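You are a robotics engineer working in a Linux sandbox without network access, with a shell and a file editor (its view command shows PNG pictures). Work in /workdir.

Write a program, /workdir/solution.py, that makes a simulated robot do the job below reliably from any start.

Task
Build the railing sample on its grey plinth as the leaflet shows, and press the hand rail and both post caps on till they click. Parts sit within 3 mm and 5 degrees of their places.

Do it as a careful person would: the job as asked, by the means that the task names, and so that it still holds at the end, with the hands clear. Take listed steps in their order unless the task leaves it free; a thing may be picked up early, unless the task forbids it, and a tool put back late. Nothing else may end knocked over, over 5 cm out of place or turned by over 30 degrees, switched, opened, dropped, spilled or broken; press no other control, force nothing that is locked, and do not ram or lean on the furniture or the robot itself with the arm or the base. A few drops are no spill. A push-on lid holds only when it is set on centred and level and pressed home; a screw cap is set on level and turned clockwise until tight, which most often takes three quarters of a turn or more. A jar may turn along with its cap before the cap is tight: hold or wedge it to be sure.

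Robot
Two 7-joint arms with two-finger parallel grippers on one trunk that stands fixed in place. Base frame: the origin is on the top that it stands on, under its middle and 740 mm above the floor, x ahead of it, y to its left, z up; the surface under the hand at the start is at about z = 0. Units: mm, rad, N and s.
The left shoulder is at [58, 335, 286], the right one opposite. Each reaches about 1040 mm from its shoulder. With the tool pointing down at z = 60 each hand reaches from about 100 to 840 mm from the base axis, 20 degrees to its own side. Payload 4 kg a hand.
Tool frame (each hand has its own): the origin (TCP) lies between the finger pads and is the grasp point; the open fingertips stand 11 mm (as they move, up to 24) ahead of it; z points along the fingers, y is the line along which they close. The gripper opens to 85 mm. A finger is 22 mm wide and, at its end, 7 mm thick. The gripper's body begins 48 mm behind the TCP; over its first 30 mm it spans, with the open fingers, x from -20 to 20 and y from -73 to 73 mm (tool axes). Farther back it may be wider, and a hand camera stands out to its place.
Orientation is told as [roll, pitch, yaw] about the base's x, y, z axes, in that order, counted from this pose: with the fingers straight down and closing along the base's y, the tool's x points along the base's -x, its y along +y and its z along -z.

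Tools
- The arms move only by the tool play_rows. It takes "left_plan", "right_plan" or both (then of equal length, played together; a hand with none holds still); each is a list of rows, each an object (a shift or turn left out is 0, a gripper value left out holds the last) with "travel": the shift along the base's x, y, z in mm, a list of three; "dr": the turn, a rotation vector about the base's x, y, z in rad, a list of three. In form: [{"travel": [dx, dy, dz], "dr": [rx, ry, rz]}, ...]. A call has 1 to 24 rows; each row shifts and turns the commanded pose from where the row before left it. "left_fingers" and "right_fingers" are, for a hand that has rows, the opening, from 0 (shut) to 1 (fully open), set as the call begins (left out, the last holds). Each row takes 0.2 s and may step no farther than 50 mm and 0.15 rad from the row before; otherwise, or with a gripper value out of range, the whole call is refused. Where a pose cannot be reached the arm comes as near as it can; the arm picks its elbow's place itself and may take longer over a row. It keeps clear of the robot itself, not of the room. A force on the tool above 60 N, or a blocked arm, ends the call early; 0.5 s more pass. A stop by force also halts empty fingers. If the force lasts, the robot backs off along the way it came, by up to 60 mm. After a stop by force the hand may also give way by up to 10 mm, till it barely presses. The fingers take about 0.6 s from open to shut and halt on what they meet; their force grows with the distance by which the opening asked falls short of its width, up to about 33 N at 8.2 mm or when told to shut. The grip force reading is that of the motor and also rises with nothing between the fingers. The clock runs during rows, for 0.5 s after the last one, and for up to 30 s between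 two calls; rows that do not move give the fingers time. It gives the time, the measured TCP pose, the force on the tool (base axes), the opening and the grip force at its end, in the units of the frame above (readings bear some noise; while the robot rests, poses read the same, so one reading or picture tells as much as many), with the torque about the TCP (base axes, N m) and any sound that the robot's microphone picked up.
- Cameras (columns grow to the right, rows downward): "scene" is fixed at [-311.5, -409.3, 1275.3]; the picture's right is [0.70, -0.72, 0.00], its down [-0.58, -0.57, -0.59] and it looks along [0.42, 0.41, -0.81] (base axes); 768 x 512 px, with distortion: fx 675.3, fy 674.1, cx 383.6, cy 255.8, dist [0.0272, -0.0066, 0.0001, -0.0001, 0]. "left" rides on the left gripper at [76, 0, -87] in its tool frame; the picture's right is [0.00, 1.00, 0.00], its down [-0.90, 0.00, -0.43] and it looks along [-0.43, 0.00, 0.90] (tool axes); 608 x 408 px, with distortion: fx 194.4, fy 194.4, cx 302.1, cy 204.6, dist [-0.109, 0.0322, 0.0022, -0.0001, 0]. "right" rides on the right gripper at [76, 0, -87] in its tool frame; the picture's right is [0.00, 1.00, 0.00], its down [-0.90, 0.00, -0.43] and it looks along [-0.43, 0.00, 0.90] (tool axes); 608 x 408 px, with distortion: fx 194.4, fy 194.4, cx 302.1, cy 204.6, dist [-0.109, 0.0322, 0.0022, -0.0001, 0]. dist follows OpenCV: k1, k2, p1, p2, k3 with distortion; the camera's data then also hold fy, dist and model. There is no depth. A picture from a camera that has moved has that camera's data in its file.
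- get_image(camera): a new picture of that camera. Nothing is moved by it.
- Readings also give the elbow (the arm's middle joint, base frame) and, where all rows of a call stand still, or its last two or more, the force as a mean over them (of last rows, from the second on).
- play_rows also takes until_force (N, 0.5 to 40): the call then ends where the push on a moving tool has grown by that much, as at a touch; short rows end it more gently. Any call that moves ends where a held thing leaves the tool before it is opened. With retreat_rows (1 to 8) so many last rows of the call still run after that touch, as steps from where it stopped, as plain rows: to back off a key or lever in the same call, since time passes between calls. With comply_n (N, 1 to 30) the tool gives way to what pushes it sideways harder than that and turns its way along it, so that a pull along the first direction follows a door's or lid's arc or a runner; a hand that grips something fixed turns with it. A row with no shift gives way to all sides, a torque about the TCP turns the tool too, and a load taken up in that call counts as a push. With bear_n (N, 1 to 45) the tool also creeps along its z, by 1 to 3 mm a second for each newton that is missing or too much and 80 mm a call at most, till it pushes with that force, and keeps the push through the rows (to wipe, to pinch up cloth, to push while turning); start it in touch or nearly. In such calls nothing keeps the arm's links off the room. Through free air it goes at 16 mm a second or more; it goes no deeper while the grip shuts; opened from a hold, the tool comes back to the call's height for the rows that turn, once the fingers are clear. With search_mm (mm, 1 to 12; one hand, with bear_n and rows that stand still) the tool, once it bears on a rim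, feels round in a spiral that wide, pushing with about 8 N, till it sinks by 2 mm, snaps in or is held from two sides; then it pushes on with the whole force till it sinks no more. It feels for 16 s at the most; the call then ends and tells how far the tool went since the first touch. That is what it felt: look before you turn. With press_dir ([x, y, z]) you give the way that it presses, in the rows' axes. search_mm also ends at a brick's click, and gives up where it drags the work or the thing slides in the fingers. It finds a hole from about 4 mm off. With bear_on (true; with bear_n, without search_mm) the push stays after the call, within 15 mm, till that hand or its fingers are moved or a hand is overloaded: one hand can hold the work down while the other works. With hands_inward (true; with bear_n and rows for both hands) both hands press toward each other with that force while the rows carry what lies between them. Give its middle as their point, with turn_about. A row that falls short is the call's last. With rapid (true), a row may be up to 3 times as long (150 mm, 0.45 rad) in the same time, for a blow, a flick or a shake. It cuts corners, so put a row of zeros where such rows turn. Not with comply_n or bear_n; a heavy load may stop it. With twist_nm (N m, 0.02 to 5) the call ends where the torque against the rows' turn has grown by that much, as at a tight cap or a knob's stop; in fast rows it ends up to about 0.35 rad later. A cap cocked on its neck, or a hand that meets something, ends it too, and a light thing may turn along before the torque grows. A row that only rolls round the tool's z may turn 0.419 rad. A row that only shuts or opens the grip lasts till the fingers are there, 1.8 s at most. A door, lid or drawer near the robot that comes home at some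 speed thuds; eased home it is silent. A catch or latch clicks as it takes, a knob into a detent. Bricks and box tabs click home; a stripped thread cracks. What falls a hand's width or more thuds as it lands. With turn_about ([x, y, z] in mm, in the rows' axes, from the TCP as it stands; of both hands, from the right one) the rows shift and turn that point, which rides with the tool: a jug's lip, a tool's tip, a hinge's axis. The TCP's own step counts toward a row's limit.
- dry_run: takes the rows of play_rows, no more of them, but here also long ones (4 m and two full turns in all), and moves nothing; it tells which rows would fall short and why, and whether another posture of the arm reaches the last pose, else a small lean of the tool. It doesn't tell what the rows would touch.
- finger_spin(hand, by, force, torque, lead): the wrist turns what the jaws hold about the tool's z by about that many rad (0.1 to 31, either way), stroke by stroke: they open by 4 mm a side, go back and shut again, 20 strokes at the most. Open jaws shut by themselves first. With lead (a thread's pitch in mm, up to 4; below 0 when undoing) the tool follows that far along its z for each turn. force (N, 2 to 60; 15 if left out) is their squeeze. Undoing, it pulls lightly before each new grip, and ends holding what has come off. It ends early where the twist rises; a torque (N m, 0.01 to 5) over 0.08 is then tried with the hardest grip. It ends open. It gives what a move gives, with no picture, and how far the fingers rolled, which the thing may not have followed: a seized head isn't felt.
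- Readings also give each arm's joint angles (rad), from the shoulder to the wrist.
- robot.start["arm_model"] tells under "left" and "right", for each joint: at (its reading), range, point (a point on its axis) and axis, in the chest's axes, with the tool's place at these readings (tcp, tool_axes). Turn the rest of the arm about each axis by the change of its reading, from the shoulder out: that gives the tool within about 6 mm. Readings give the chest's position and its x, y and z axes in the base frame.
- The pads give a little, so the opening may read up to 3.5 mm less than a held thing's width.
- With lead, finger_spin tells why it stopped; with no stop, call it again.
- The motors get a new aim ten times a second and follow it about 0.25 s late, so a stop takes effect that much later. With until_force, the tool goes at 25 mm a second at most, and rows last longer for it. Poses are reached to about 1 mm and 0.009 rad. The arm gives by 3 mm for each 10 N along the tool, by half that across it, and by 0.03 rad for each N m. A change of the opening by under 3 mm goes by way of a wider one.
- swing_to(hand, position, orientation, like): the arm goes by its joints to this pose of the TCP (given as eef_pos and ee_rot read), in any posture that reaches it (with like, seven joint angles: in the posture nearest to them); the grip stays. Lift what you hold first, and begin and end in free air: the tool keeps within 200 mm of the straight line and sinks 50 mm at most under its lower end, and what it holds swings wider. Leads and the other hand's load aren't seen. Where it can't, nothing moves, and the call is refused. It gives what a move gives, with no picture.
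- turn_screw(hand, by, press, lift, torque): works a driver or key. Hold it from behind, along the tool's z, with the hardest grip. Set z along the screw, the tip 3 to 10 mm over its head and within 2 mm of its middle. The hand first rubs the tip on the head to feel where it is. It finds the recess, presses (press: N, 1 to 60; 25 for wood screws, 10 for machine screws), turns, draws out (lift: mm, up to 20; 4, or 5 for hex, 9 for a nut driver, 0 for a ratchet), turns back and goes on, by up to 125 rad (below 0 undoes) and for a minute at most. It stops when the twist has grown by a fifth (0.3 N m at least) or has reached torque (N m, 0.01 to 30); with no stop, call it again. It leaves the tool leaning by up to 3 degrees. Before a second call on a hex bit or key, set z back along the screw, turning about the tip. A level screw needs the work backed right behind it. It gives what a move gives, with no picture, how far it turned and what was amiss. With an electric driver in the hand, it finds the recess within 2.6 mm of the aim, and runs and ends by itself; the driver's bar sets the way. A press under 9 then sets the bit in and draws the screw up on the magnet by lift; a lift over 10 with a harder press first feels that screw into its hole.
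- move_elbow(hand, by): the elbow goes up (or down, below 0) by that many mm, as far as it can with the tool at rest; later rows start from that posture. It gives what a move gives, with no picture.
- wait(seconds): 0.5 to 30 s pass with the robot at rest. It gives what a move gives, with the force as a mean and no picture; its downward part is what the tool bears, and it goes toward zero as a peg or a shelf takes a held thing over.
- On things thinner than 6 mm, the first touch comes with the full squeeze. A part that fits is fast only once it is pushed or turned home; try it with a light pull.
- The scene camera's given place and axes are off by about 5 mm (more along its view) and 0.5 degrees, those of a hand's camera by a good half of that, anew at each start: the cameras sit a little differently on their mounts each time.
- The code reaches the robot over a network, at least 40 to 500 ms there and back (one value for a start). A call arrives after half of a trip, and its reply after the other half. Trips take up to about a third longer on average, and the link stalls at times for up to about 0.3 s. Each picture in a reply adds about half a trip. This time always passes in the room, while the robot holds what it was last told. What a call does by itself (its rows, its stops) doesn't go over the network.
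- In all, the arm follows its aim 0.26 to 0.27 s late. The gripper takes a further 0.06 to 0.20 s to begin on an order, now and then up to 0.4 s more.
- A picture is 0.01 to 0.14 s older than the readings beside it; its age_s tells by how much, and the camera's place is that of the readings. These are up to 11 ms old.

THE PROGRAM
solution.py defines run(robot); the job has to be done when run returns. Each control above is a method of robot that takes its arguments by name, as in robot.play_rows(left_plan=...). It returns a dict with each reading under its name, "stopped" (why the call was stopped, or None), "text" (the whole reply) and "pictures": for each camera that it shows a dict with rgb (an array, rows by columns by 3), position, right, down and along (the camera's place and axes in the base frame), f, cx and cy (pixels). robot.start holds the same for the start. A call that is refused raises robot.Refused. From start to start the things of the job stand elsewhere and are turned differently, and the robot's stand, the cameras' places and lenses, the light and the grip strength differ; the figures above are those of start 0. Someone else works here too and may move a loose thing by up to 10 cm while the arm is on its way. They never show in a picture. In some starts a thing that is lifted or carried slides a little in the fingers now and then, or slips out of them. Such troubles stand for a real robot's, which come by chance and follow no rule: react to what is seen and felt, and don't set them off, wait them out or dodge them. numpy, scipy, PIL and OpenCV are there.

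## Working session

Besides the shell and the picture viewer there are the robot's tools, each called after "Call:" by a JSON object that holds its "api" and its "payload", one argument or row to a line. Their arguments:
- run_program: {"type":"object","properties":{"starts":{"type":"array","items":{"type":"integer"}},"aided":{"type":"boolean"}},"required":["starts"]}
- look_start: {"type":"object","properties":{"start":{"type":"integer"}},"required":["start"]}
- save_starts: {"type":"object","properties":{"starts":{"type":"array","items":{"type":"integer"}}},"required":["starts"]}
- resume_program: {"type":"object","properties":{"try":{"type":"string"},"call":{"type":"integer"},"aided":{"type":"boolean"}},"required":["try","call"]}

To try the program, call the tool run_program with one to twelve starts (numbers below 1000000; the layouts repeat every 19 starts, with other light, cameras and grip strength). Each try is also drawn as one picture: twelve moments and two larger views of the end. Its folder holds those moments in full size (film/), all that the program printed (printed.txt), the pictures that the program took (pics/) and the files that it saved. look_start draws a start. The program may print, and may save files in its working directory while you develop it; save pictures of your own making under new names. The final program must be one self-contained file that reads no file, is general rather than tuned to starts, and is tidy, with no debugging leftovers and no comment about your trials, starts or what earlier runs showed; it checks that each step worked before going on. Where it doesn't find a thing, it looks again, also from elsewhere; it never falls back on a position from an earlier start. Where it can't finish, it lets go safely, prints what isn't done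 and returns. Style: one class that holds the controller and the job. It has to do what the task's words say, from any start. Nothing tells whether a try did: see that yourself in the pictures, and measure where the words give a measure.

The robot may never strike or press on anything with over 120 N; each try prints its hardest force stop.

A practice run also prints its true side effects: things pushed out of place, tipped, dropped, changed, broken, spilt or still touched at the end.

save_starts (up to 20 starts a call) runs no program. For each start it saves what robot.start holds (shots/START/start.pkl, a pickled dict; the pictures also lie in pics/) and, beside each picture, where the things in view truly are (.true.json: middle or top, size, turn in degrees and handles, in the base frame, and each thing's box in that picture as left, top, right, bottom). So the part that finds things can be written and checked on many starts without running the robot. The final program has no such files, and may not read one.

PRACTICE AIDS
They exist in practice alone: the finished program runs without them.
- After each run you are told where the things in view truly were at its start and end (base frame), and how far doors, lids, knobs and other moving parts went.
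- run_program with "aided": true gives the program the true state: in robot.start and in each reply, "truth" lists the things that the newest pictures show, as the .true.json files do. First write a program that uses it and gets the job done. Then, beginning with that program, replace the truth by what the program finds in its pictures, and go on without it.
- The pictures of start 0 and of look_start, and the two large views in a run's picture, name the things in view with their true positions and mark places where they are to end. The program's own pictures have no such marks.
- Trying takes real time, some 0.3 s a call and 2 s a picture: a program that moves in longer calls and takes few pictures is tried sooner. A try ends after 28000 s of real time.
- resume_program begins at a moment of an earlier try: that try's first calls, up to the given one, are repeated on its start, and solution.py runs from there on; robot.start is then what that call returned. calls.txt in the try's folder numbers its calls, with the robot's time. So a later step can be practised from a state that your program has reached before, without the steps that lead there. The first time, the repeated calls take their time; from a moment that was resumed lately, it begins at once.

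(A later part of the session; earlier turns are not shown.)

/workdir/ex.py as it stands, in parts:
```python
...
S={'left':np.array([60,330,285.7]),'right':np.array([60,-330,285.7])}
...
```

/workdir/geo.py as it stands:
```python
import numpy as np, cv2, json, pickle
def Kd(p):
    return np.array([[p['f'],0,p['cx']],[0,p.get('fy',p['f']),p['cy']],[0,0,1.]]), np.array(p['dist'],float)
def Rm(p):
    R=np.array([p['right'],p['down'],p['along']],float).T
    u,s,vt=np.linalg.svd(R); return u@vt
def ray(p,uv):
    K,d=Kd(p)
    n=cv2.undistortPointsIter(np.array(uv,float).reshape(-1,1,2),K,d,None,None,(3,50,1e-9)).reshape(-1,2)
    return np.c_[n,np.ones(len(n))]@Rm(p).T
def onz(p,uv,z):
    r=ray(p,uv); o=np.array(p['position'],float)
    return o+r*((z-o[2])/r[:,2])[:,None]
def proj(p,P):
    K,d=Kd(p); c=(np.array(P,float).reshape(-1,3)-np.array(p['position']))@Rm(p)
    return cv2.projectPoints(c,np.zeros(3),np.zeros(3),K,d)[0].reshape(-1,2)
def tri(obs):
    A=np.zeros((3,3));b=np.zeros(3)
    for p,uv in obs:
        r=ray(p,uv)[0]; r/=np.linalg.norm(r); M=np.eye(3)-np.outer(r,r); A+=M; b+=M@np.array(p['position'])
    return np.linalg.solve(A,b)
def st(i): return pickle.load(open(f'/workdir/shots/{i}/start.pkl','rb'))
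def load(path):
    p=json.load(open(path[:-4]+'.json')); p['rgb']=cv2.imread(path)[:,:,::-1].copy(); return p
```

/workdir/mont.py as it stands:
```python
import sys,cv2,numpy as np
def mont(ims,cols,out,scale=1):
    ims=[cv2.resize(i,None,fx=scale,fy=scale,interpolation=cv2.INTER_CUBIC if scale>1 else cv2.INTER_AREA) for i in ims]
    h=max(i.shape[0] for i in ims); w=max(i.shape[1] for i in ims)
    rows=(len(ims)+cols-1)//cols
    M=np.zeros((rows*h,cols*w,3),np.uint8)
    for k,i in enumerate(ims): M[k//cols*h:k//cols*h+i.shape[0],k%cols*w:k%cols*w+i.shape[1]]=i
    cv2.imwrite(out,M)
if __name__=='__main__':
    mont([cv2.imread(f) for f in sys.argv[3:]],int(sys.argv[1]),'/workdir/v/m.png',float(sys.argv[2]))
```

View /workdir/v/m.png

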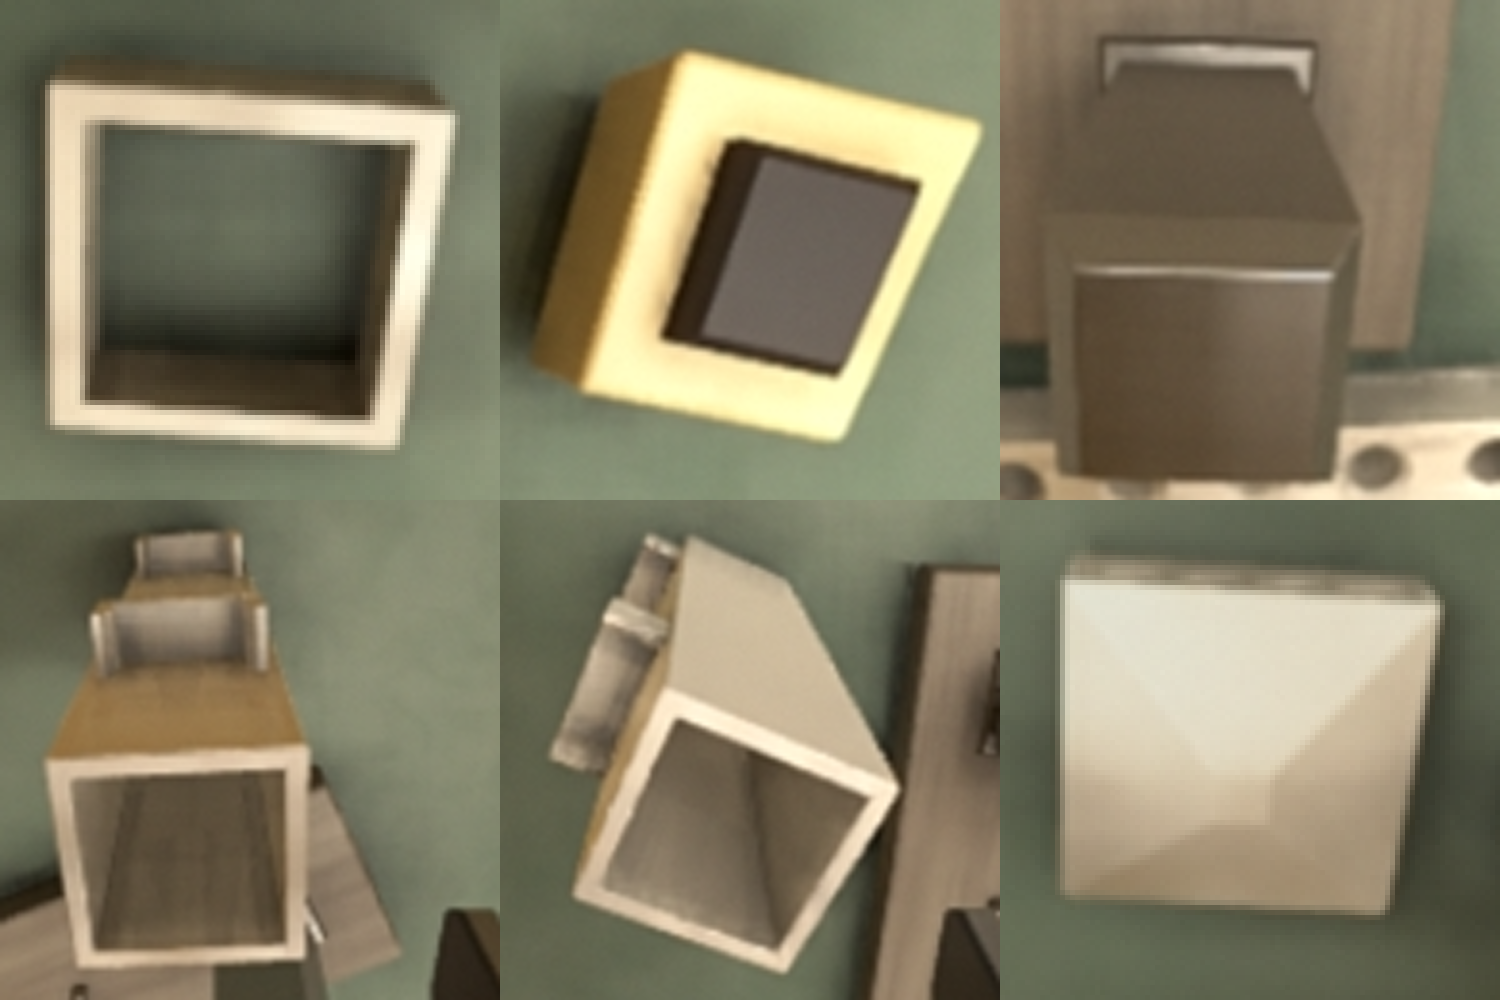

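```bash
cd /workdir; mkdir -p src; cat > src/a_head.py <<'E'
"""Build the railing sample on its plinth, in the order of the leaflet.

Every part is described by a small edge model.  The hand cameras find the parts by fitting these
models to their pictures; the arms then set them on with guarded, force-checked moves.
Lengths are in mm, angles in rad, forces in N, and poses are 4 x 4 matrices in the base frame.
"""
import itertools
import math
from types import SimpleNamespace

import cv2
import numpy as np
from scipy import ndimage
from scipy.spatial.transform import Rotation

UP = np.array([0.0, 0.0, 1.0])
DOWN_AXES = np.diag([-1.0, 1.0, -1.0])
HANDS = ("left", "right")


# ---------------------------------------------------------------------------- poses

def unit(v):
    return v / (np.linalg.norm(v, axis=-1, keepdims=True) + 1e-12)


def turn(rotvec):
    return cv2.Rodrigues(np.asarray(rotvec, float))[0]


def turn_between(a, b):
    """The rotation vector, in the outer frame, that turns pose a to pose b."""
    return Rotation.from_matrix(b[:3, :3] @ a[:3, :3].T).as_rotvec()


def pose(place=(0, 0, 0), axes=None, yaw=0.0):
    out = np.eye(4)
    out[:3, :3] = turn(UP * yaw) if axes is None else axes
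    out[:3, 3] = place
    return out


def inverse(p):
    return pose(-p[:3, :3].T @ p[:3, 3], p[:3, :3].T)


def apply(p, points):
    return np.asarray(points, float) @ p[:3, :3].T + p[:3, 3]


def nudged(p, shift=(0, 0, 0), rotvec=(0, 0, 0)):
    """The pose shifted, and turned about its own origin, along the outer frame's axes."""
    return pose(p[:3, 3] + shift, turn(rotvec) @ p[:3, :3])


def yaw_of(p):
    return math.atan2(p[1, 0], p[0, 0])


def wrap(angle, period=2 * math.pi):
    return (angle + period / 2) % period - period / 2

E
cat > src/c_vision.py <<'E'

# ---------------------------------------------------------------------------- fitting models to pictures

def project(view, points):
    """Pixels of base-frame points, the points in the camera's frame, and which are in the picture."""
    local = (points - view.camera[:3, 3]) @ view.camera[:3, :3]
    flat = local[..., :2] / np.maximum(local[..., 2:], 1.0)
    x, y = flat[..., 0], flat[..., 1]
    r2 = np.minimum(x * x + y * y, 9.0)
    k1, k2, p1, p2, k3 = view.dist
    gain = 1 + r2 * (k1 + r2 * (k2 + r2 * k3))
    bent = np.stack([x * gain + 2 * p1 * x * y + p2 * (r2 + 2 * x * x),
                     y * gain + 2 * p2 * x * y + p1 * (r2 + 2 * y * y)], -1)
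    pixels = bent * view.focal + view.centre
    size = np.array(view.image.shape[1::-1])
    inside = (local[..., 2] > 20) & (pixels > 4).all(-1) & (pixels < size - 5).all(-1)
    return pixels, local, inside


def look_up(image, pixels):
    """Interpolated picture values at an array of pixels."""
    shape = pixels.shape[:-1]
    count = int(np.prod(shape))
    grid = np.zeros((count // 1024 + 1, 1024, 2), np.float32)
    grid.reshape(-1, 2)[:count] = pixels.reshape(-1, 2)
    values = cv2.remap(image, grid, None, cv2.INTER_LINEAR, borderMode=cv2.BORDER_REPLICATE)
    return values.reshape((-1,) + image.shape[2:])[:count].reshape(shape + image.shape[2:])


def placed_boxes(boxes, at):
    """Rows of (middle, half sizes, axes) for a model's boxes at a pose."""
    return np.c_[apply(at, boxes[:, :3]), boxes[:, 3:6], np.tile(at[:3, :3].ravel(), (len(boxes), 1))]


def hidden(eye, points, boxes):
    """Which points lie behind one of the boxes as seen from the eye."""
    rays = points - eye
    lengths = np.linalg.norm(rays, axis=1)
    rays = rays / lengths[:, None]
    middle = unit(rays.mean(0))
    to_box = boxes[:, :3] - eye
    distance = np.linalg.norm(to_box, axis=1)
    radius = np.linalg.norm(boxes[:, 3:6], axis=1)
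    spread = math.acos(min(1.0, (rays @ middle).min())) + np.arcsin(np.minimum(radius / distance, 1))
    near = (np.arccos(np.clip(unit(to_box) @ middle, -1, 1)) < spread) | (distance < radius)
    boxes = boxes[near & (distance - radius < lengths.max())]
    axes = boxes[:, 6:].reshape(-1, 3, 3)
    origin = np.einsum("bi,bij->bj", eye - boxes[:, :3], axes)[:, None]
    rate = 1 / (rays @ axes + 1e-9)
    half = np.maximum(boxes[:, None, 3:6] - 0.15, 0.01) * np.abs(rate)
    enter = (-origin * rate - half).max(-1)
    leave = (-origin * rate + half).min(-1)
    return ((enter < leave) & (leave > 0) & (enter < lengths - 0.8)).any(0)


def visible_edges(view, thing, boxes):
    """The model's edge points that the view should show, with their normals in the picture."""
    shape, axes, eye = thing.shape, thing.pose[:3, :3], view.camera[:3, 3]
    to_eye = unit(apply(inverse(thing.pose), eye) - shape.points)
    facing = np.einsum("nfk,nk->nf", shape.normals, to_eye)
    outline = facing[:, 0] * facing[:, 1] < 0
    keep = np.flatnonzero(outline | (~shape.smooth & (facing.min(1) > 0)))
    points = apply(thing.pose, shape.points[keep])
    pixels, local, seen = project(view, points)
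    if seen.any():
        seen[seen] = ~hidden(eye, points[seen], np.vstack([boxes, view.own_boxes]))
    keep, points, pixels, local = keep[seen], points[seen], pixels[seen], local[seen]
    slopes = np.stack([project(view, points + 0.1 * step)[0] - pixels for step in np.eye(3)], -1) * 10
    along = np.einsum("nij,nj->ni", slopes, shape.tangents[keep] @ axes.T)
    normals = unit(along[:, ::-1] * [1, -1])
    length = np.linalg.norm(along, axis=1) * shape.lengths[keep]
    return SimpleNamespace(index=keep, points=points, pixels=pixels, normals=normals, outline=outline[keep],
                           gradient=np.einsum("ni,nij->nj", normals, slopes),
                           weight=np.minimum(length / 4, 1.0), range=local[:, 2])


def match_edges(view, edges, reach):
    """For each edge point the offset along its normal to the picture's edge, and that edge's strength."""
    steps = np.arange(-reach - 1.5, reach + 1.6, 0.5)
    line = edges.pixels[:, None] + edges.normals[:, None] * steps[:, None]
    side = edges.normals[:, None, ::-1] * [1.3, -1.3]
    profile = sum(look_up(view.image, line + k * side) for k in (-1, 0, 1)) / 3
    change = np.linalg.norm(profile[:, 3:] - profile[:, :-3], axis=-1) / 1.5
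    places = (steps[3:] + steps[:-3]) / 2
    inner = change[:, 1:-1]
    peak = (inner >= change[:, :-2]) & (inner > change[:, 2:])
    merit = peak * np.sqrt(inner) * np.exp(-0.5 * (places[1:-1] / (0.7 * reach)) ** 2)
    best, rows = merit.argmax(1) + 1, np.arange(len(change))
    before, top, after = (change[rows, best + k] for k in (-1, 0, 1))
    fine = 0.25 * (before - after) / np.minimum(before - 2 * top + after, -1e-6)
    return places[best] + np.clip(fine, -0.5, 0.5), top * peak[rows, best - 1]


def edge_weights(edges, offset, strength, reach):
    """Trust in each match: low for faint edges, far ones, and ones that crowd another model edge."""
    apart = edges.pixels[None] - edges.pixels[:, None]
    across = np.abs(np.einsum("ijk,ik->ij", apart, edges.normals))
    along = np.abs(np.einsum("ijk,ik->ij", apart, edges.normals[:, ::-1] * [1, -1]))
    rival = (across > 0.7) & (across < 3) & (along < 3) & (np.abs(edges.normals @ edges.normals.T) > 0.9)
    return (edges.weight * np.clip((strength - 1.5) / 8, 0, 1) * np.where(rival.any(1), 0.3, 1.0)
            / (1 + (offset / (0.3 * reach)) ** 2) ** 2)


def refine(things, views, others=(), reaches=(6, 4, 2.5, 2), mounts=None, jitter=(0.3, 0.001)):
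    """Fit the things' poses to the views.

    thing.doubt holds the prior's deviations: three of shift and three of turn, along thing.doubt_axes.
    Each view may be off by the jitter.  With mounts, the cameras' seats on the hands are fitted too.
    """
    size = 6 * (len(things) + len(views) + len(HANDS))
    prior = np.zeros((size, size))
    for i, thing in enumerate(things):
        axes = np.kron(np.eye(2), thing.doubt_axes)
        prior[6 * i:6 * i + 6, 6 * i:6 * i + 6] = axes @ np.diag(np.power(thing.doubt, -2.0)) @ axes.T
    seat = (4.0, 0.01) if mounts else (1e-3, 1e-5)
    rest = np.r_[np.tile(np.repeat(jitter, 3), len(views)), np.tile(np.repeat(seat, 3), len(HANDS))]
    prior[6 * len(things):, 6 * len(things):] = np.diag(rest ** -2.0)
    total = np.zeros(size)
    first = [view.camera for view in views]
    for reach in reaches:
        boxes = np.vstack([placed_boxes(t.shape.boxes, t.pose) for t in (*things, *others)])
        normal, pull = prior.copy(), -prior @ total
        for j, view in enumerate(views):
            for i, thing in enumerate(things):
                edges = visible_edges(view, thing, boxes)
                if len(edges.points) < 4:
                    continue
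                span = max(2.0, reach * min(1.0, 200 / edges.range.mean()))
                offset, strength = match_edges(view, edges, span)
                weight = edge_weights(edges, offset, strength, span) * 2
                grad, axes = edges.gradient, view.camera[:3, :3]
                by_camera = -np.c_[grad @ axes, np.cross(edges.points - view.camera[:3, 3], grad) @ axes]
                rows = np.c_[grad, np.cross(edges.points - thing.pose[:3, 3], grad), by_camera, by_camera]
                slots = [i, len(things) + j, len(things) + len(views) + (view.hand == "right")]
                at = (6 * np.array(slots)[:, None] + np.arange(6)).ravel()
                normal[np.ix_(at, at)] += rows.T @ (rows * weight[:, None])
                pull[at] += rows.T @ (weight * offset)
        step = np.linalg.solve(normal, pull)
        total += step
        for thing, move in zip(things, step.reshape(-1, 6)):
            thing.pose = nudged(thing.pose, move[:3], move[3:])
        shifts = [pose(move[:3], turn(move[3:])) for move in total.reshape(-1, 6)[len(things):]]
        seats = dict(zip(HANDS, shifts[len(views):]))
        for view, camera, shift in zip(views, first, shifts):
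            view.camera = camera @ seats.get(view.hand, np.eye(4)) @ shift
    for view, camera in zip(views, first):
        view.camera = camera @ seats.get(view.hand, np.eye(4))
    for hand in mounts or ():
        mounts[hand] = mounts[hand] @ seats[hand]
    return total.reshape(-1, 6)

E
cat > src/b_shapes.py <<'E'

# ---------------------------------------------------------------------------- models of the parts

def loft(levels, at=(0, 0), sides=4, hole=False, rings=None, upright=True):
    """Edges of an upright solid, or hole, given by its levels (z, half length, half width).

    An edge is (start, end, normal of one face, normal of the other, whether the surface is smooth there).
    """
    angles = (np.arange(sides) + 0.5) * 2 * math.pi / sides
    corners = np.c_[np.cos(angles), np.sin(angles)] * (math.sqrt(2) if sides == 4 else 1)
    loops = [np.c_[corners * (hx, hy) + at, np.full(sides, z)] for z, hx, hy in levels]
    walls = [unit(np.cross(np.roll(a, -1, 0) - a, b - a)) * (-1 if hole else 1) for a, b in zip(loops, loops[1:])]
    faces = [np.tile(-UP, (sides, 1))] + walls + [np.tile(UP, (sides, 1))]
    edges = [(loops[k][i], loops[k][(i + 1) % sides], faces[k][i], faces[k + 1][i], False)
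             for k in (range(len(loops)) if rings is None else rings) for i in range(sides)]
    if upright and not hole:
        edges += [(loops[k][i], loops[k + 1][i], wall[i - 1], wall[i], sides > 4)
                  for k, wall in enumerate(walls) for i in range(sides)]
    return edges


def slab(z0, z1, hx, hy=None, at=(0, 0)):
    """A box as (middle, half sizes)."""
    return [at[0], at[1], (z0 + z1) / 2, hx, hx if hy is None else hy, (z1 - z0) / 2]


def block(z0, z1, hx, hy=None, **more):
    hy = hx if hy is None else hy
    return loft([(z0, hx, hy), (z1, hx, hy)], **more)


def bore(z0, z1, radius, x=0.0, rings=(1,)):
    return block(z0, z1, radius, at=(x, 0), sides=12, hole=True, rings=rings)


def tube_walls(height, outer, inner):
    mid, half = (outer + inner) / 2, (outer - inner) / 2
    return [slab(0, height, *sizes, at=at) for s in (-1, 1)
            for sizes, at in (((half, outer), (s * mid, 0)), ((outer, half), (0, s * mid)))]


def make_shape(edges, boxes, spacing):
    points, tangents, normals, smooth, lengths = [], [], [], [], []
    for a, b, n1, n2, is_smooth in edges:
        length = np.linalg.norm(b - a)
        count = max(1, round(length / spacing))
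        trim = min(1.0, length / 4)
        for s in trim + (np.arange(count) + 0.5) / count * (length - 2 * trim):
            points.append(a + (b - a) * s / length)
            tangents.append((b - a) / length)
            normals.append((n1, n2))
            smooth.append(is_smooth)
            lengths.append(length / count)
    return SimpleNamespace(points=np.array(points), tangents=np.array(tangents), normals=np.array(normals),
                           smooth=np.array(smooth), lengths=np.array(lengths), boxes=np.array(boxes, float))


def finger_reach(opening):
    """How far the fingertips stand ahead of the TCP."""
    return math.sqrt(57.5 ** 2 - (opening / 2 - 5.5) ** 2) - 33


def finger_boxes(opening):
    """The fingers and their links in the tool's frame."""
    tip, gap = finger_reach(opening), opening / 2
    boxes = [slab(-95, tip - 58, 20, 62 + 11 * opening / 85)]
    for back, front, thick, wide in ((14, 0, 8, 11), (28, 14, 11, 11), (38, 28, 17, 13), (58, 38, 31, 19)):
        boxes += [slab(tip - back, tip - front, wide, thick / 2, at=(0, s * (gap + thick / 2))) for s in (-1, 1)]
    return np.array(boxes)

E
cat > devshapes.py <<'E'
# parametric shapes for measuring
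exec(open('/workdir/src/a_head.py').read()); exec(open('/workdir/src/b_shapes.py').read()); exec(open('/workdir/src/c_vision.py').read())
import geo,glob,json
np.set_printoptions(precision=2,suppress=True,linewidth=200)
D=dict(sk_o=28,sk_i=23,sk_h=18,bl_o=11,bl_h=24,bl_r=4.3,sl_o=22,sl_i=19,sl_h=190,li_o=22,li_0=10,li_1=34,li_b=13,li_h=41,
 cap_o=27,cap_1=10,cap_h=22,cap_t=4,pl_l=200,pl_w=45,pl_h=26,st_x=150,st_o=18,st_1=90,st_t=15,st_h=96,co=22,co_h=28,pin_x=50,pin_r=3,pin_h=36,
 br_l=127,br_w=14,br_h=27,br_r=8,pitch=30,tr_l=127,tr_w=14,tr_h=18,tr_r=7.5,hr_l=127,hr_w=19,hr_h=20,ba_r=7,ba_c=6,ba_t=4.5,ba_h=126,ra_l=126,ra_w=24,ra_h=28)
def shapes(D):
    d=SimpleNamespace(**D); S={}
    S['skirt']=(block(0,d.sk_h,d.sk_o)+block(0,d.sk_h,d.sk_i,hole=True),tube_walls(d.sk_h,d.sk_o,d.sk_i),4)
    S['block']=(block(0,d.bl_h,d.bl_o)+bore(0,d.bl_h,d.bl_r),[slab(0,d.bl_h,d.bl_o)],3)
    S['sleeve']=(block(0,d.sl_h,d.sl_o)+block(0,d.sl_h,d.sl_i,hole=True,rings=(1,)),tube_walls(d.sl_h,d.sl_o,d.sl_i),5)
    S['light']=(block(d.li_0,d.li_1,d.li_o)+block(d.li_1,d.li_h,d.li_b),[slab(d.li_0,d.li_1,d.li_o),slab(d.li_1,d.li_h,d.li_b)],4)
    S['cap']=(loft([(0,d.cap_o,d.cap_o),(d.cap_1,d.cap_o,d.cap_o),(d.cap_h,d.cap_t,d.cap_t)]),[slab(0,d.cap_1,d.cap_o)],4)
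    e=block(0,d.pl_h,d.pl_l,d.pl_w); b=[slab(0,d.pl_h,d.pl_l,d.pl_w)]
    for s in(-1,1):
        e+=loft([(d.co_h,d.st_o,d.st_o),(d.st_1,d.st_o,d.st_o),(d.st_h,d.st_t,d.st_t)],at=(s*d.st_x,0))+block(d.pl_h,d.co_h,d.co,at=(s*d.st_x,0),rings=(1,),upright=False)+block(d.pl_h,d.pin_h,d.pin_r,at=(s*d.pin_x,0),sides=8,rings=(1,))
        b+=[slab(d.pl_h,d.st_1,d.st_o,at=(s*d.st_x,0)),slab(d.st_1,d.st_h,d.st_t,at=(s*d.st_x,0))]
    S['plinth']=(e,b,6)
    S['bottom']=(block(0,d.br_h,d.br_l,d.br_w)+sum([bore(0,d.br_h,d.br_r,k*d.pitch) for k in range(-3,4)],[]),[slab(0,d.br_h,d.br_l,d.br_w)],6)
    S['top']=(block(0,d.tr_h,d.tr_l,d.tr_w)+sum([bore(0,d.tr_h,d.tr_r,k*d.pitch) for k in range(-3,4)],[]),[slab(0,d.tr_h,d.tr_l,d.tr_w)],6)
    S['hand']=(block(0,d.hr_h,d.hr_l,d.hr_w),[slab(0,d.hr_h,d.hr_l,d.hr_w)],6)
    S['baluster']=(loft([(20,d.ba_r,d.ba_r),(d.ba_h-d.ba_c,d.ba_r,d.ba_r),(d.ba_h,d.ba_t,d.ba_t)],sides=16,rings=(1,2)),[slab(0,d.ba_h-d.ba_c,5)],6)
    S['rack']=(block(0,d.ra_h,d.ra_l,d.ra_w),[slab(0,d.ra_h,d.ra_l,d.ra_w)],6)
    return S
SH={k:make_shape(*v) for k,v in shapes(D).items()}
def mkview(path,opening=85):
    p=geo.load(path); hand='left' if 'left' in path else 'right' if 'right' in path else None
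    cam=pose(p['position'],geo.Rm(p))
    al=np.array([-math.sin(0.445),0,math.cos(0.445)]); mount=pose([76.3,0,-87.2],np.c_[[0,1,0],np.cross(al,[0,1,0]),al])
    tool=cam@inverse(mount)
    return SimpleNamespace(path=path,hand=hand,camera=cam,given=cam,tool=tool,image=p['rgb'].astype(np.float32),dist=p['dist'],focal=np.array([p['f'],p['fy']]),centre=np.array([p['cx'],p['cy']]),own_boxes=placed_boxes(finger_boxes(opening),tool))
def thing(kind,x,y,yaw,z=0): return SimpleNamespace(kind=kind,shape=SH[kind],pose=pose((x,y,z),yaw=math.radians(yaw)),doubt=np.array([20,20,.01,1e-4,1e-4,.3]),doubt_axes=np.eye(3))
def draw(view,things,sc=3,crop=None):
    im=cv2.resize(view.image[:,:,::-1].clip(0,255).astype(np.uint8),None,fx=sc,fy=sc,interpolation=cv2.INTER_CUBIC)
    boxes=np.vstack([placed_boxes(t.shape.boxes,t.pose) for t in things])
    for t in things:
        e=visible_edges(view,t,boxes)
        for u in e.pixels: cv2.circle(im,tuple(((u+.5)*sc*16-8).astype(int)),16,(0,0,255),-1,cv2.LINE_AA,4)
    if crop: im=im[crop[1]*sc:crop[3]*sc,crop[0]*sc:crop[2]*sc]
    return im
E
cat > m1.py <<'E'
from devshapes import *
from mont import mont
V=[mkview(f) for f in sorted(glob.glob('runs/003_start3/pics/*.png')) if 'scene' not in f]
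T=[thing('skirt',204,81,168),thing('skirt',144,-85,-163),thing('block',127,107,95),thing('block',221,246,97),thing('light',254,-171,-118),thing('light',253,-2,163),
 thing('sleeve',522-7*math.cos(.4),-61+7*math.sin(.4),-23),thing('sleeve',609,-197.5,-4),thing('bottom',403,360,5),thing('top',406,419,1)]
mounts={h:np.eye(4) for h in HANDS}
import time;t0=time.time()
U=[T[i] for i in (0,1,2,3,6,7,8,9)]
tot=refine(U,V,reaches=(8,8,6,6,4,3,2,2),mounts=mounts);print(time.time()-t0)
for h in HANDS: print(h,mounts[h][:3,3],Rotation.from_matrix(mounts[h][:3,:3]).as_rotvec()*1000)
for t in T: print(t.kind,t.pose[:3,3],math.degrees(yaw_of(t.pose)))
print((tot[len(U):-2]*[1,1,1,1e3,1e3,1e3]).std(0))
import pickle; pickle.dump((mounts,[(t.kind,t.pose) for t in T]),open('m1.pkl','wb'))
n={v.path[-13:-4].strip('/'):v for v in V}
g=lambda k:[v for v in V if '/'+k in v.path][0]
mont([draw(g(k),T,2,(100,0,510,300)) for k in('024','041','149','158')],2,'v/m.png')
def tr(*o): return geo.tri([(dict(position=g(k).camera[:3,3],right=g(k).camera[:3,0],down=g(k).camera[:3,1],along=g(k).camera[:3,2],f=194.4,cx=302.1,cy=204.6,dist=g(k).dist),uv) for k,uv in o])
def m(x,y): return (100+(x%512)/1.25,(y%412)/1.25)
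print('pin',tr(('041',m(122,985)),('046',m(767,890)),('052',m(1416,1037)),('059',m(260,1471)),('064',m(770,1461))))
print('pin2',tr(('059',m(405,1454)),('064',m(777,1287)),('069',m(1130,1430))))
print('cap',tr(('076',m(262,268)),('082',m(757,243)),('087',m(1268,235))))
print('stub',tr(('041',m(225,1108)),('046',m(762,1102)),('052',m(1302,1120))))
E
python3 m1.py
```

```text
5.64963436126709
left [-0.82  1.8  -0.69] [ 3.64  3.11 -0.59]
right [ 3.19 -0.88 -2.45] [-5.88 -1.65 -5.95]
skirt [203.88  81.51  -0.  ] 167.63908514597622
skirt [143.87 -84.98  -0.  ] -162.7197252569727
block [126.7  107.19  -0.  ] 94.76855795638579
block [220.99 246.64  -0.  ] 96.69514212822914
light [ 254. -171.    0.] -118.00000000000001
light [253.  -2.   0.] 163.0
sleeve [515.78 -58.17   0.  ] -23.135273505114732
sleeve [ 609.13 -198.28    0.  ] -4.122771330968775
bottom [402.74 360.21   0.  ] 4.916109576566489
top [405.63 418.71   0.  ] 1.4061962725541106
[0.16 0.14 0.19 0.62 0.72 0.48]
pin [386.58 174.96  35.13]
pin2 [386.57  65.46  35.24]
cap [217.4  186.55  24.32]
stub [386.61 269.11 124.93]
```

View /workdir/v/m.png

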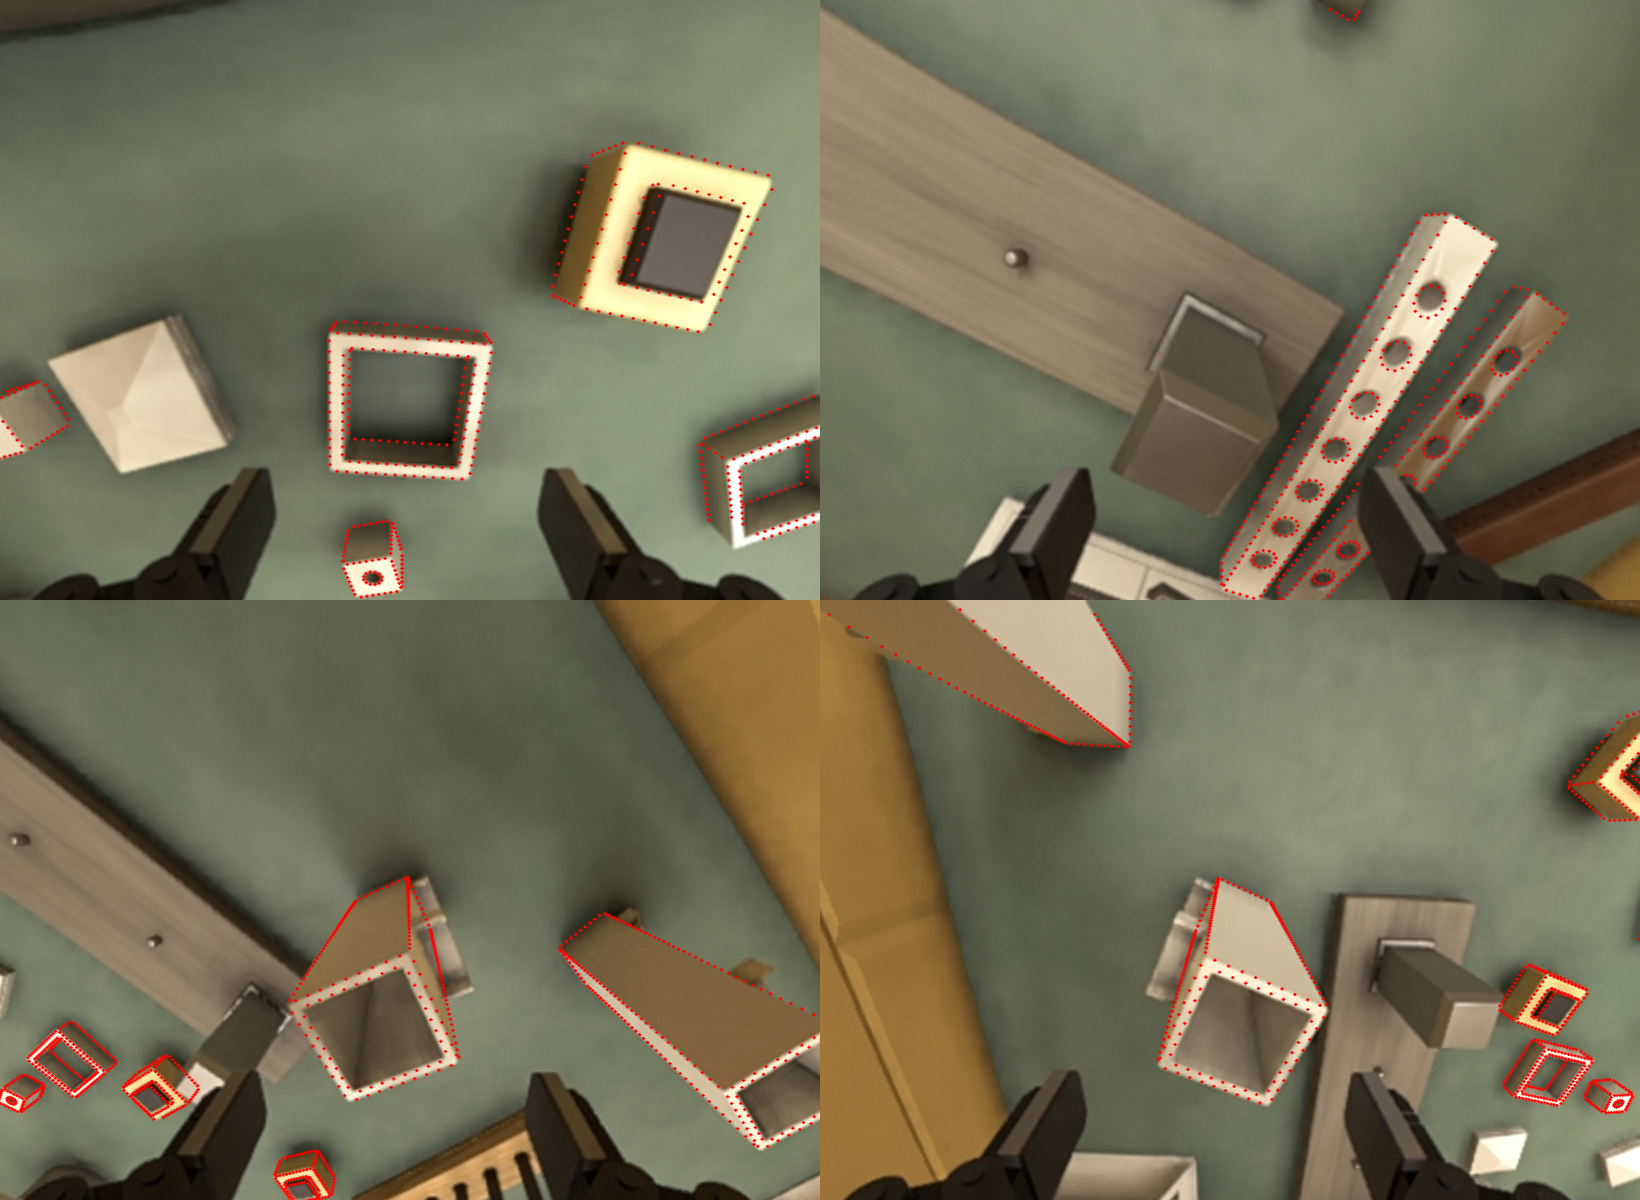

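```bash
cd /workdir; cat >> devshapes.py <<'E'
def pts_fixed(edges,base_edges,spacing):
    out=[]
    for (a,b,*_),(a0,b0,*_) in zip(edges,base_edges):
        L=np.linalg.norm(b0-a0); c=max(1,round(L/spacing)); trim=min(1.0,L/4)
        for s in trim+(np.arange(c)+.5)/c*(L-2*trim): out.append(a+(b-a)*s/L)
    return np.array(out)
def fitdims(T,V,names,reaches,allT=None,free=()):
    for reach in reaches:
        S0=shapes(D)
        for k in S0: SH[k]=make_shape(*S0[k])
        for t in (allT or T): t.shape=SH[t.kind]
        kinds={t.kind for t in T}; dP={k:[] for k in kinds}
        for n in names:
            S1=shapes({**D,n:D[n]+.01})
            for k in kinds: dP[k].append((pts_fixed(S1[k][0],S0[k][0],S0[k][2])-SH[k].points)/.01)
        N=len(names)+6*len(T); A=np.eye(N)*1e-1; b=np.zeros(N)
        for i,t in enumerate(T):
            o=len(names)+6*i; A[o:o+6,o:o+6]=np.diag(t.doubt**-2.)
        boxes=np.vstack([placed_boxes(t.shape.boxes,t.pose) for t in (allT or T)])
        for v in V:
            for i,t in enumerate(T):
                e=visible_edges(v,t,boxes)
                if len(e.points)<4 or e.range.min()>330: continue
                off,st=match_edges(v,e,reach); w=edge_weights(e,off,st,reach)
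                J=np.zeros((len(off),N)); gl=e.gradient@t.pose[:3,:3]
                for j in range(len(names)): J[:,j]=(dP[t.kind][j][e.index]*gl).sum(1)
                o=len(names)+6*i; J[:,o:o+6]=np.c_[e.gradient,np.cross(e.points-t.pose[:3,3],e.gradient)]
                A+=J.T@(J*w[:,None]); b+=J.T@(w*off)
        x=np.linalg.solve(A,b)
        for j,n in enumerate(names): D[n]+=x[j]
        for i,t in enumerate(T):
            m=x[len(names)+6*i:][:6]; t.pose=nudged(t.pose,m[:3],m[3:])
    sd=np.sqrt(np.diag(np.linalg.inv(A)))
    print(' '.join(f'{n}={D[n]:.2f}({s:.2f})' for n,s in zip(names,sd)))
E
cat > m2.py <<'E'
from devshapes import *
from mont import mont
import pickle
mounts,P=pickle.load(open('m1.pkl','rb'))
V=[mkview(f) for f in sorted(glob.glob('runs/003_start3/pics/*.png')) if 'scene' not in f]
for v in V: v.camera=v.camera@mounts[v.hand]
D.update(pl_h=24,co_h=26,st_1=117,st_h=125,pin_x=55,pin_h=35,cap_h=24,li_b=12,li_0=12)
for k,s in shapes(D).items(): SH[k]=make_shape(*s)
T=[]
for k,p in P: t=thing(k,0,0,0); t.pose=p; T.append(t)
T+=[thing('plinth',386.6,120,90),thing('cap',217.4,186.5,8)]
T+=[thing('baluster',255+35.4*k,-275-6.4*k,0,8) for k in range(7)]+[thing('rack',361,-294,-10.3)]
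by=lambda *k:[t for t in T if t.kind in k]
best=None
for y in range(0,90,6):
    c=thing('cap',217.4,186.5,y); s=0
    for v in V[12:17]:
        e=visible_edges(v,c,np.zeros((0,15))); o,st=match_edges(v,e,3); s+=st.sum()
    if best is None or s>best[0]: best=(s,c)
T[11]=best[1]
R=(6,6,5,4,3,3,2,2,2)
fitdims(by('plinth'),V,['pl_l','pl_w','pl_h','st_x','st_o','st_1','st_t','st_h','co','co_h','pin_x','pin_r','pin_h'],R,T)
fitdims(by('cap'),V,['cap_o','cap_1','cap_h','cap_t'],R,T)
fitdims(by('light'),V,['li_o','li_0','li_1','li_b','li_h'],R,T)
fitdims(by('skirt','block','sleeve'),V,['sk_o','sk_i','sk_h','bl_o','bl_h','bl_r','sl_o','sl_i','sl_h'],R[5:],T)
fitdims(by('bottom','top'),V,['br_l','br_w','br_h','br_r','pitch','tr_l','tr_w','tr_h','tr_r'],R[4:],T)
fitdims(by('baluster','rack'),V,['ba_r','ba_c','ba_t','ba_h','ra_l','ra_w','ra_h'],R,T)
for t in T[10:]: print(t.kind,t.pose[:3,3],math.degrees(yaw_of(t.pose)))
g=lambda k:[v for v in V if '/'+k in v.path][0]
mont([draw(g(k),T,2,(100,0,510,300)) for k in('024','041','076','173')],2,'v/m.png')
pickle.dump((D,[(t.kind,t.pose) for t in T]),open('m2.pkl','wb'))
E
python3 m2.py
```

```text
pl_l=199.06(0.09) pl_w=48.95(0.03) pl_h=26.54(0.08) st_x=149.95(0.05) st_o=17.34(0.03) st_1=119.42(0.14) st_t=13.62(0.07) st_h=125.06(0.12) co=20.61(0.14) co_h=26.73(0.19) pin_x=54.81(0.17) pin_r=1.99(0.13) pin_h=36.49(0.27)
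cap_o=26.88(0.04) cap_1=13.50(0.09) cap_h=25.42(0.17) cap_t=4.16(0.14)
li_o=21.67(0.03) li_0=13.26(0.12) li_1=33.60(0.06) li_b=12.25(0.06) li_h=40.33(0.14)
sk_o=27.92(0.03) sk_i=22.83(0.03) sk_h=18.10(0.05) bl_o=10.97(0.04) bl_h=23.90(0.08) bl_r=4.26(0.09) sl_o=21.89(0.03) sl_i=18.14(0.06) sl_h=190.06(0.09)
br_l=127.36(0.11) br_w=14.11(0.06) br_h=26.67(0.13) br_r=7.70(0.11) pitch=30.78(0.05) tr_l=127.16(0.14) tr_w=14.02(0.09) tr_h=17.97(0.16) tr_r=7.77(0.09)
ba_r=6.79(0.04) ba_c=8.13(0.49) ba_t=5.05(0.07) ba_h=126.34(0.11) ra_l=128.88(0.20) ra_w=25.99(0.09) ra_h=26.16(0.18)
plinth [386.82 120.14   0.02] 90.00100615108468
cap [220.2  185.97   0.02] 7.443301163291421
baluster [ 254.37 -274.87    8.  ] 5.418334223913529
baluster [ 290.06 -281.32    8.  ] 12.528641083153081
baluster [ 325.22 -288.07    8.  ] 2.3676939778428934
baluster [ 360.82 -294.61    8.  ] -0.30745685787427535
baluster [ 396.36 -301.2     8.  ] 8.297900553879016
baluster [ 431.72 -307.51    8.  ] 2.2199823295803753
baluster [ 467.16 -313.95    8.  ] -5.132121986084878
rack [ 361.12 -294.19    0.  ] -10.214595215271034
```

View /workdir/v/m.png

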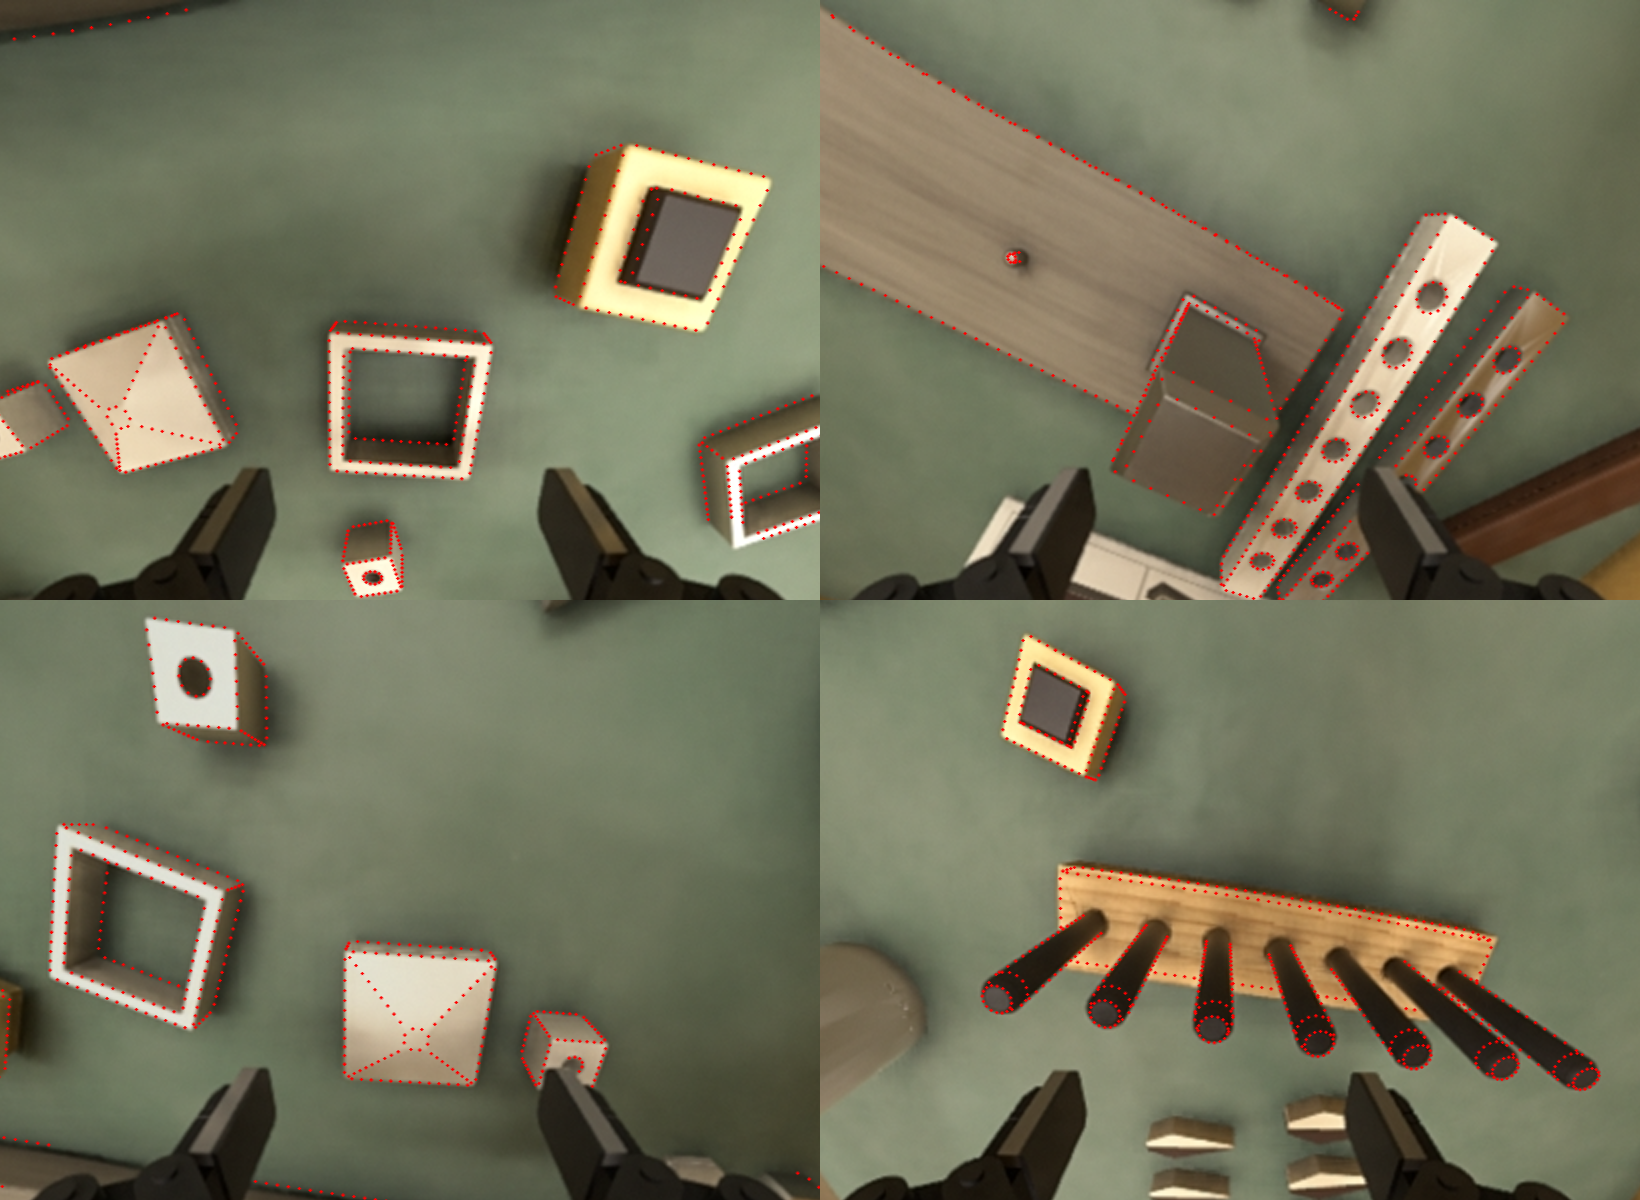

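```bash
cd /workdir; cat > src/e_arm.py <<'E'

# ---------------------------------------------------------------------------- the robot's shape and reach

UPPER_ARM, FOREARM, WRIST = 420.8, 314.4, 309.5
JOINT_SIGNS = {"left": np.array([-1, 1, 1, 1, 1, 1, 1]), "right": np.array([1, 1, -1, 1, -1, 1, -1])}
FLANGE = np.diag([-1.0, -1.0, 1.0])
HAND_BOXES = np.array([slab(-145, -78, 38, 45), slab(-120, -70, 21, 20, at=(79, 0)),
                       slab(-145, -95, 25, 15, at=(55, 0)), slab(-180, -138, 25, 48, at=(62, 0)),
                       slab(-WRIST - 45, -140, 42, 46)])


def beam(a, b, radius):
    """A box round the line from a to b."""
    along = unit(np.subtract(b, a))
    across = unit(np.cross(along, UP + [0.001, 0, 0]))
    axes = np.c_[across, np.cross(along, across), along]
    return np.r_[np.add(a, b) / 2, radius, radius, np.linalg.norm(np.subtract(b, a)) / 2, axes.ravel()]


def column(x, y, z0, z1, radius):
    """Three boxes that together fill an upright cylinder."""
    return np.vstack([placed_boxes(np.array([slab(z0, z1, radius * 0.93, radius * 0.54)]), pose((x, y, 0), yaw=yaw))
                      for yaw in (0, math.pi / 3, -math.pi / 3)])


MAST = np.vstack([column(0, 0, 0, 100, 50), beam((0, 0, 110), (-165, -10, 745), 22),
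                  placed_boxes(np.array([slab(90, 125, 95, 26, at=(-18, 0)), slab(740, 950, 110, at=(-120, 0))]),
                               np.eye(4))])


def arm_angles(shoulder, tool):
    """The joint angles for a tool pose with the elbow at its highest, or None where there is no good posture."""
    x, y, z = tool[:3, 3] - WRIST * tool[:3, 2] - shoulder
    span = math.sqrt(x * x + y * y + z * z)
    if not 251 < span < 728 or math.hypot(x, y) < 120:
        return None
    heading = math.atan2(y, x)
    bend = math.acos((span ** 2 - UPPER_ARM ** 2 - FOREARM ** 2) / (2 * UPPER_ARM * FOREARM))
    lift = math.atan2(math.hypot(x, y), z) - math.atan2(FOREARM * math.sin(bend), UPPER_ARM + FOREARM * math.cos(bend))
    m = (turn((0, 0, heading)) @ turn((0, lift + bend, 0))).T @ tool[:3, :3] @ FLANGE
    angles = np.array([heading, lift, 0, bend, math.atan2(m[1, 2], m[0, 2]), math.acos(min(1.0, max(-1.0, m[2, 2]))),
                       math.atan2(m[2, 1], -m[2, 0])])
    fine = abs(heading) < 2.9 and abs(angles[4]) < 2.4 and 0.1 < angles[5] < 1.95 and abs(angles[6]) < 2.9
    return angles if fine else None


def arm_frames(shoulder, angles):
    """The elbow, the wrist and the tool's pose at these joint angles."""
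    axes, place, stops = np.eye(3), shoulder, []
    for i, angle in enumerate(angles):
        axes = axes @ turn((0, angle, 0) if i % 2 else (0, 0, angle))
        if i % 2:
            place = place + axes[:, 2] * (UPPER_ARM, FOREARM, WRIST)[i // 2]
            stops.append(place)
    return stops[0], stops[1], pose(place, axes @ FLANGE)


def arm_boxes(shoulder, angles):
    """The upper arm and the forearm, with room for the elbow to wander."""
    elbow, wrist, _ = arm_frames(shoulder, angles)
    return np.array([beam(shoulder + 0.2 * (elbow - shoulder), elbow + 0.1 * (elbow - shoulder), 58),
                     beam(elbow, wrist + 0.12 * (wrist - elbow), 52)])


def clearance(first, second, enough=30.0):
    """The smallest gap between two sets of boxes, below zero where they overlap, at most `enough`."""
    def extent(boxes):
        return np.einsum("nij,nj->ni", np.abs(boxes[:, 6:].reshape(-1, 3, 3)), boxes[:, 3:6])

    if not len(first) or not len(second):
        return enough
    near = (np.abs(first[:, None, :3] - second[:, :3]) < extent(first)[:, None] + extent(second) + enough).all(-1)
    if not near.any():
        return enough
    i, j = np.nonzero(near)
    a, b = first[i], second[j]
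    axes_a, axes_b = a[:, 6:].reshape(-1, 3, 3), b[:, 6:].reshape(-1, 3, 3)
    rows_a, rows_b = axes_a.transpose(0, 2, 1), axes_b.transpose(0, 2, 1)
    crossed = np.cross(rows_a[:, :, None], rows_b[:, None]).reshape(-1, 9, 3)
    crossed = np.where(np.linalg.norm(crossed, axis=-1, keepdims=True) > 1e-3, unit(crossed), rows_a[:, :1])
    tests = np.concatenate([rows_a, rows_b, crossed], 1)
    gaps = (np.abs(tests @ (b - a)[:, :3, None]) - np.abs(tests @ axes_a) @ a[:, 3:6, None]
            - np.abs(tests @ axes_b) @ b[:, 3:6, None])
    return min(enough, float(gaps.max(1).min()))

E
cat > m3.py <<'E'
from devshapes import *
exec(open('src/e_arm.py').read())
from mont import mont
def drawboxes(im,v,B,sc,col=(0,255,255)):
    for b in B:
        c=np.array(list(itertools.product((-1,1),repeat=3)))*b[3:6]@b[6:].reshape(3,3).T+b[:3]
        u,l,_=project(v,c)
        for i in range(8):
            for k in(1,2,4):
                if not i&k and l[i,2]>30 and l[i|k,2]>30: cv2.line(im,tuple(((u[i]+.5)*sc).astype(int)),tuple(((u[i|k]+.5)*sc).astype(int)),col,1,cv2.LINE_AA)
if __name__=='__main__':
  out=[]
  for i,h in((4,'right'),(17,'right'),(13,'left'),(8,'right')):
    d=geo.st(i); v=mkview(f'shots/{i}/pics/000_scene.png'); sc=3.5
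    im=cv2.resize(v.image[:,:,::-1].astype(np.uint8),None,fx=sc,fy=sc,interpolation=cv2.INTER_CUBIC); im=np.clip(im**.7*5.5,0,255).astype(np.uint8); raw=im.copy()
    S=np.array([60,330 if h=='left' else -330,285.7]); q=np.array(d[h+'_joint angles'])*JOINT_SIGNS[h]
    e,w,t=arm_frames(S,q); print(e,d[h+'_elbow'],t[:3,3],d[h+'_eef_pos'])
    t=pose(d[h+'_eef_pos'],DOWN_AXES)
    drawboxes(im,v,np.vstack([placed_boxes(np.vstack([HAND_BOXES,finger_boxes(85)]),t)]),sc)
    u=(project(v,t[None,:3,3]+[-30,0,100])[0][0]*sc).astype(int); y0=max(0,u[1]-250)
    out+=[raw[y0:y0+500,u[0]-200:u[0]+200],im[y0:y0+500,u[0]-200:u[0]+200]]
  mont(out,4,'v/m.png')
  out=[]
  for i in(2,13):
    v=mkview(f'shots/{i}/pics/000_scene.png'); im=v.image[:,:,::-1].astype(np.uint8).copy(); d=geo.st(i)
    drawboxes(im,v,np.vstack([MAST,column(60,330,0,335,50),column(60,-330,0,335,50)]+[arm_boxes(np.array([60,330 if h=='left' else -330,285.7]),np.array(d[h+'_joint angles'])*JOINT_SIGNS[h]) for h in HANDS]),1); out.append(im)
  mont(out,2,'v/m2.png')
E
python3 m3.py
```

```text
[ 224.1  -312.54  672.79] [222.1, -320.8, 674.1] [ 452.24 -114.11  275.9 ] [445.1, -115.1, 278.8]
[ 161.19 -207.6   675.38] [166.8, -209.3, 671.9] [376.44  22.14 365.11] [375.3, 23.3, 364.7]
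[228.46 334.04 671.29] [228.4, 342.0, 672.6] [467.12 523.75 286.45] [474.3, 525.7, 283.5]
[ 147.81 -253.14  690.  ] [151.8, -254.8, 688.8] [375.67 -39.39 345.97] [374.2, -38.8, 346.2]
```

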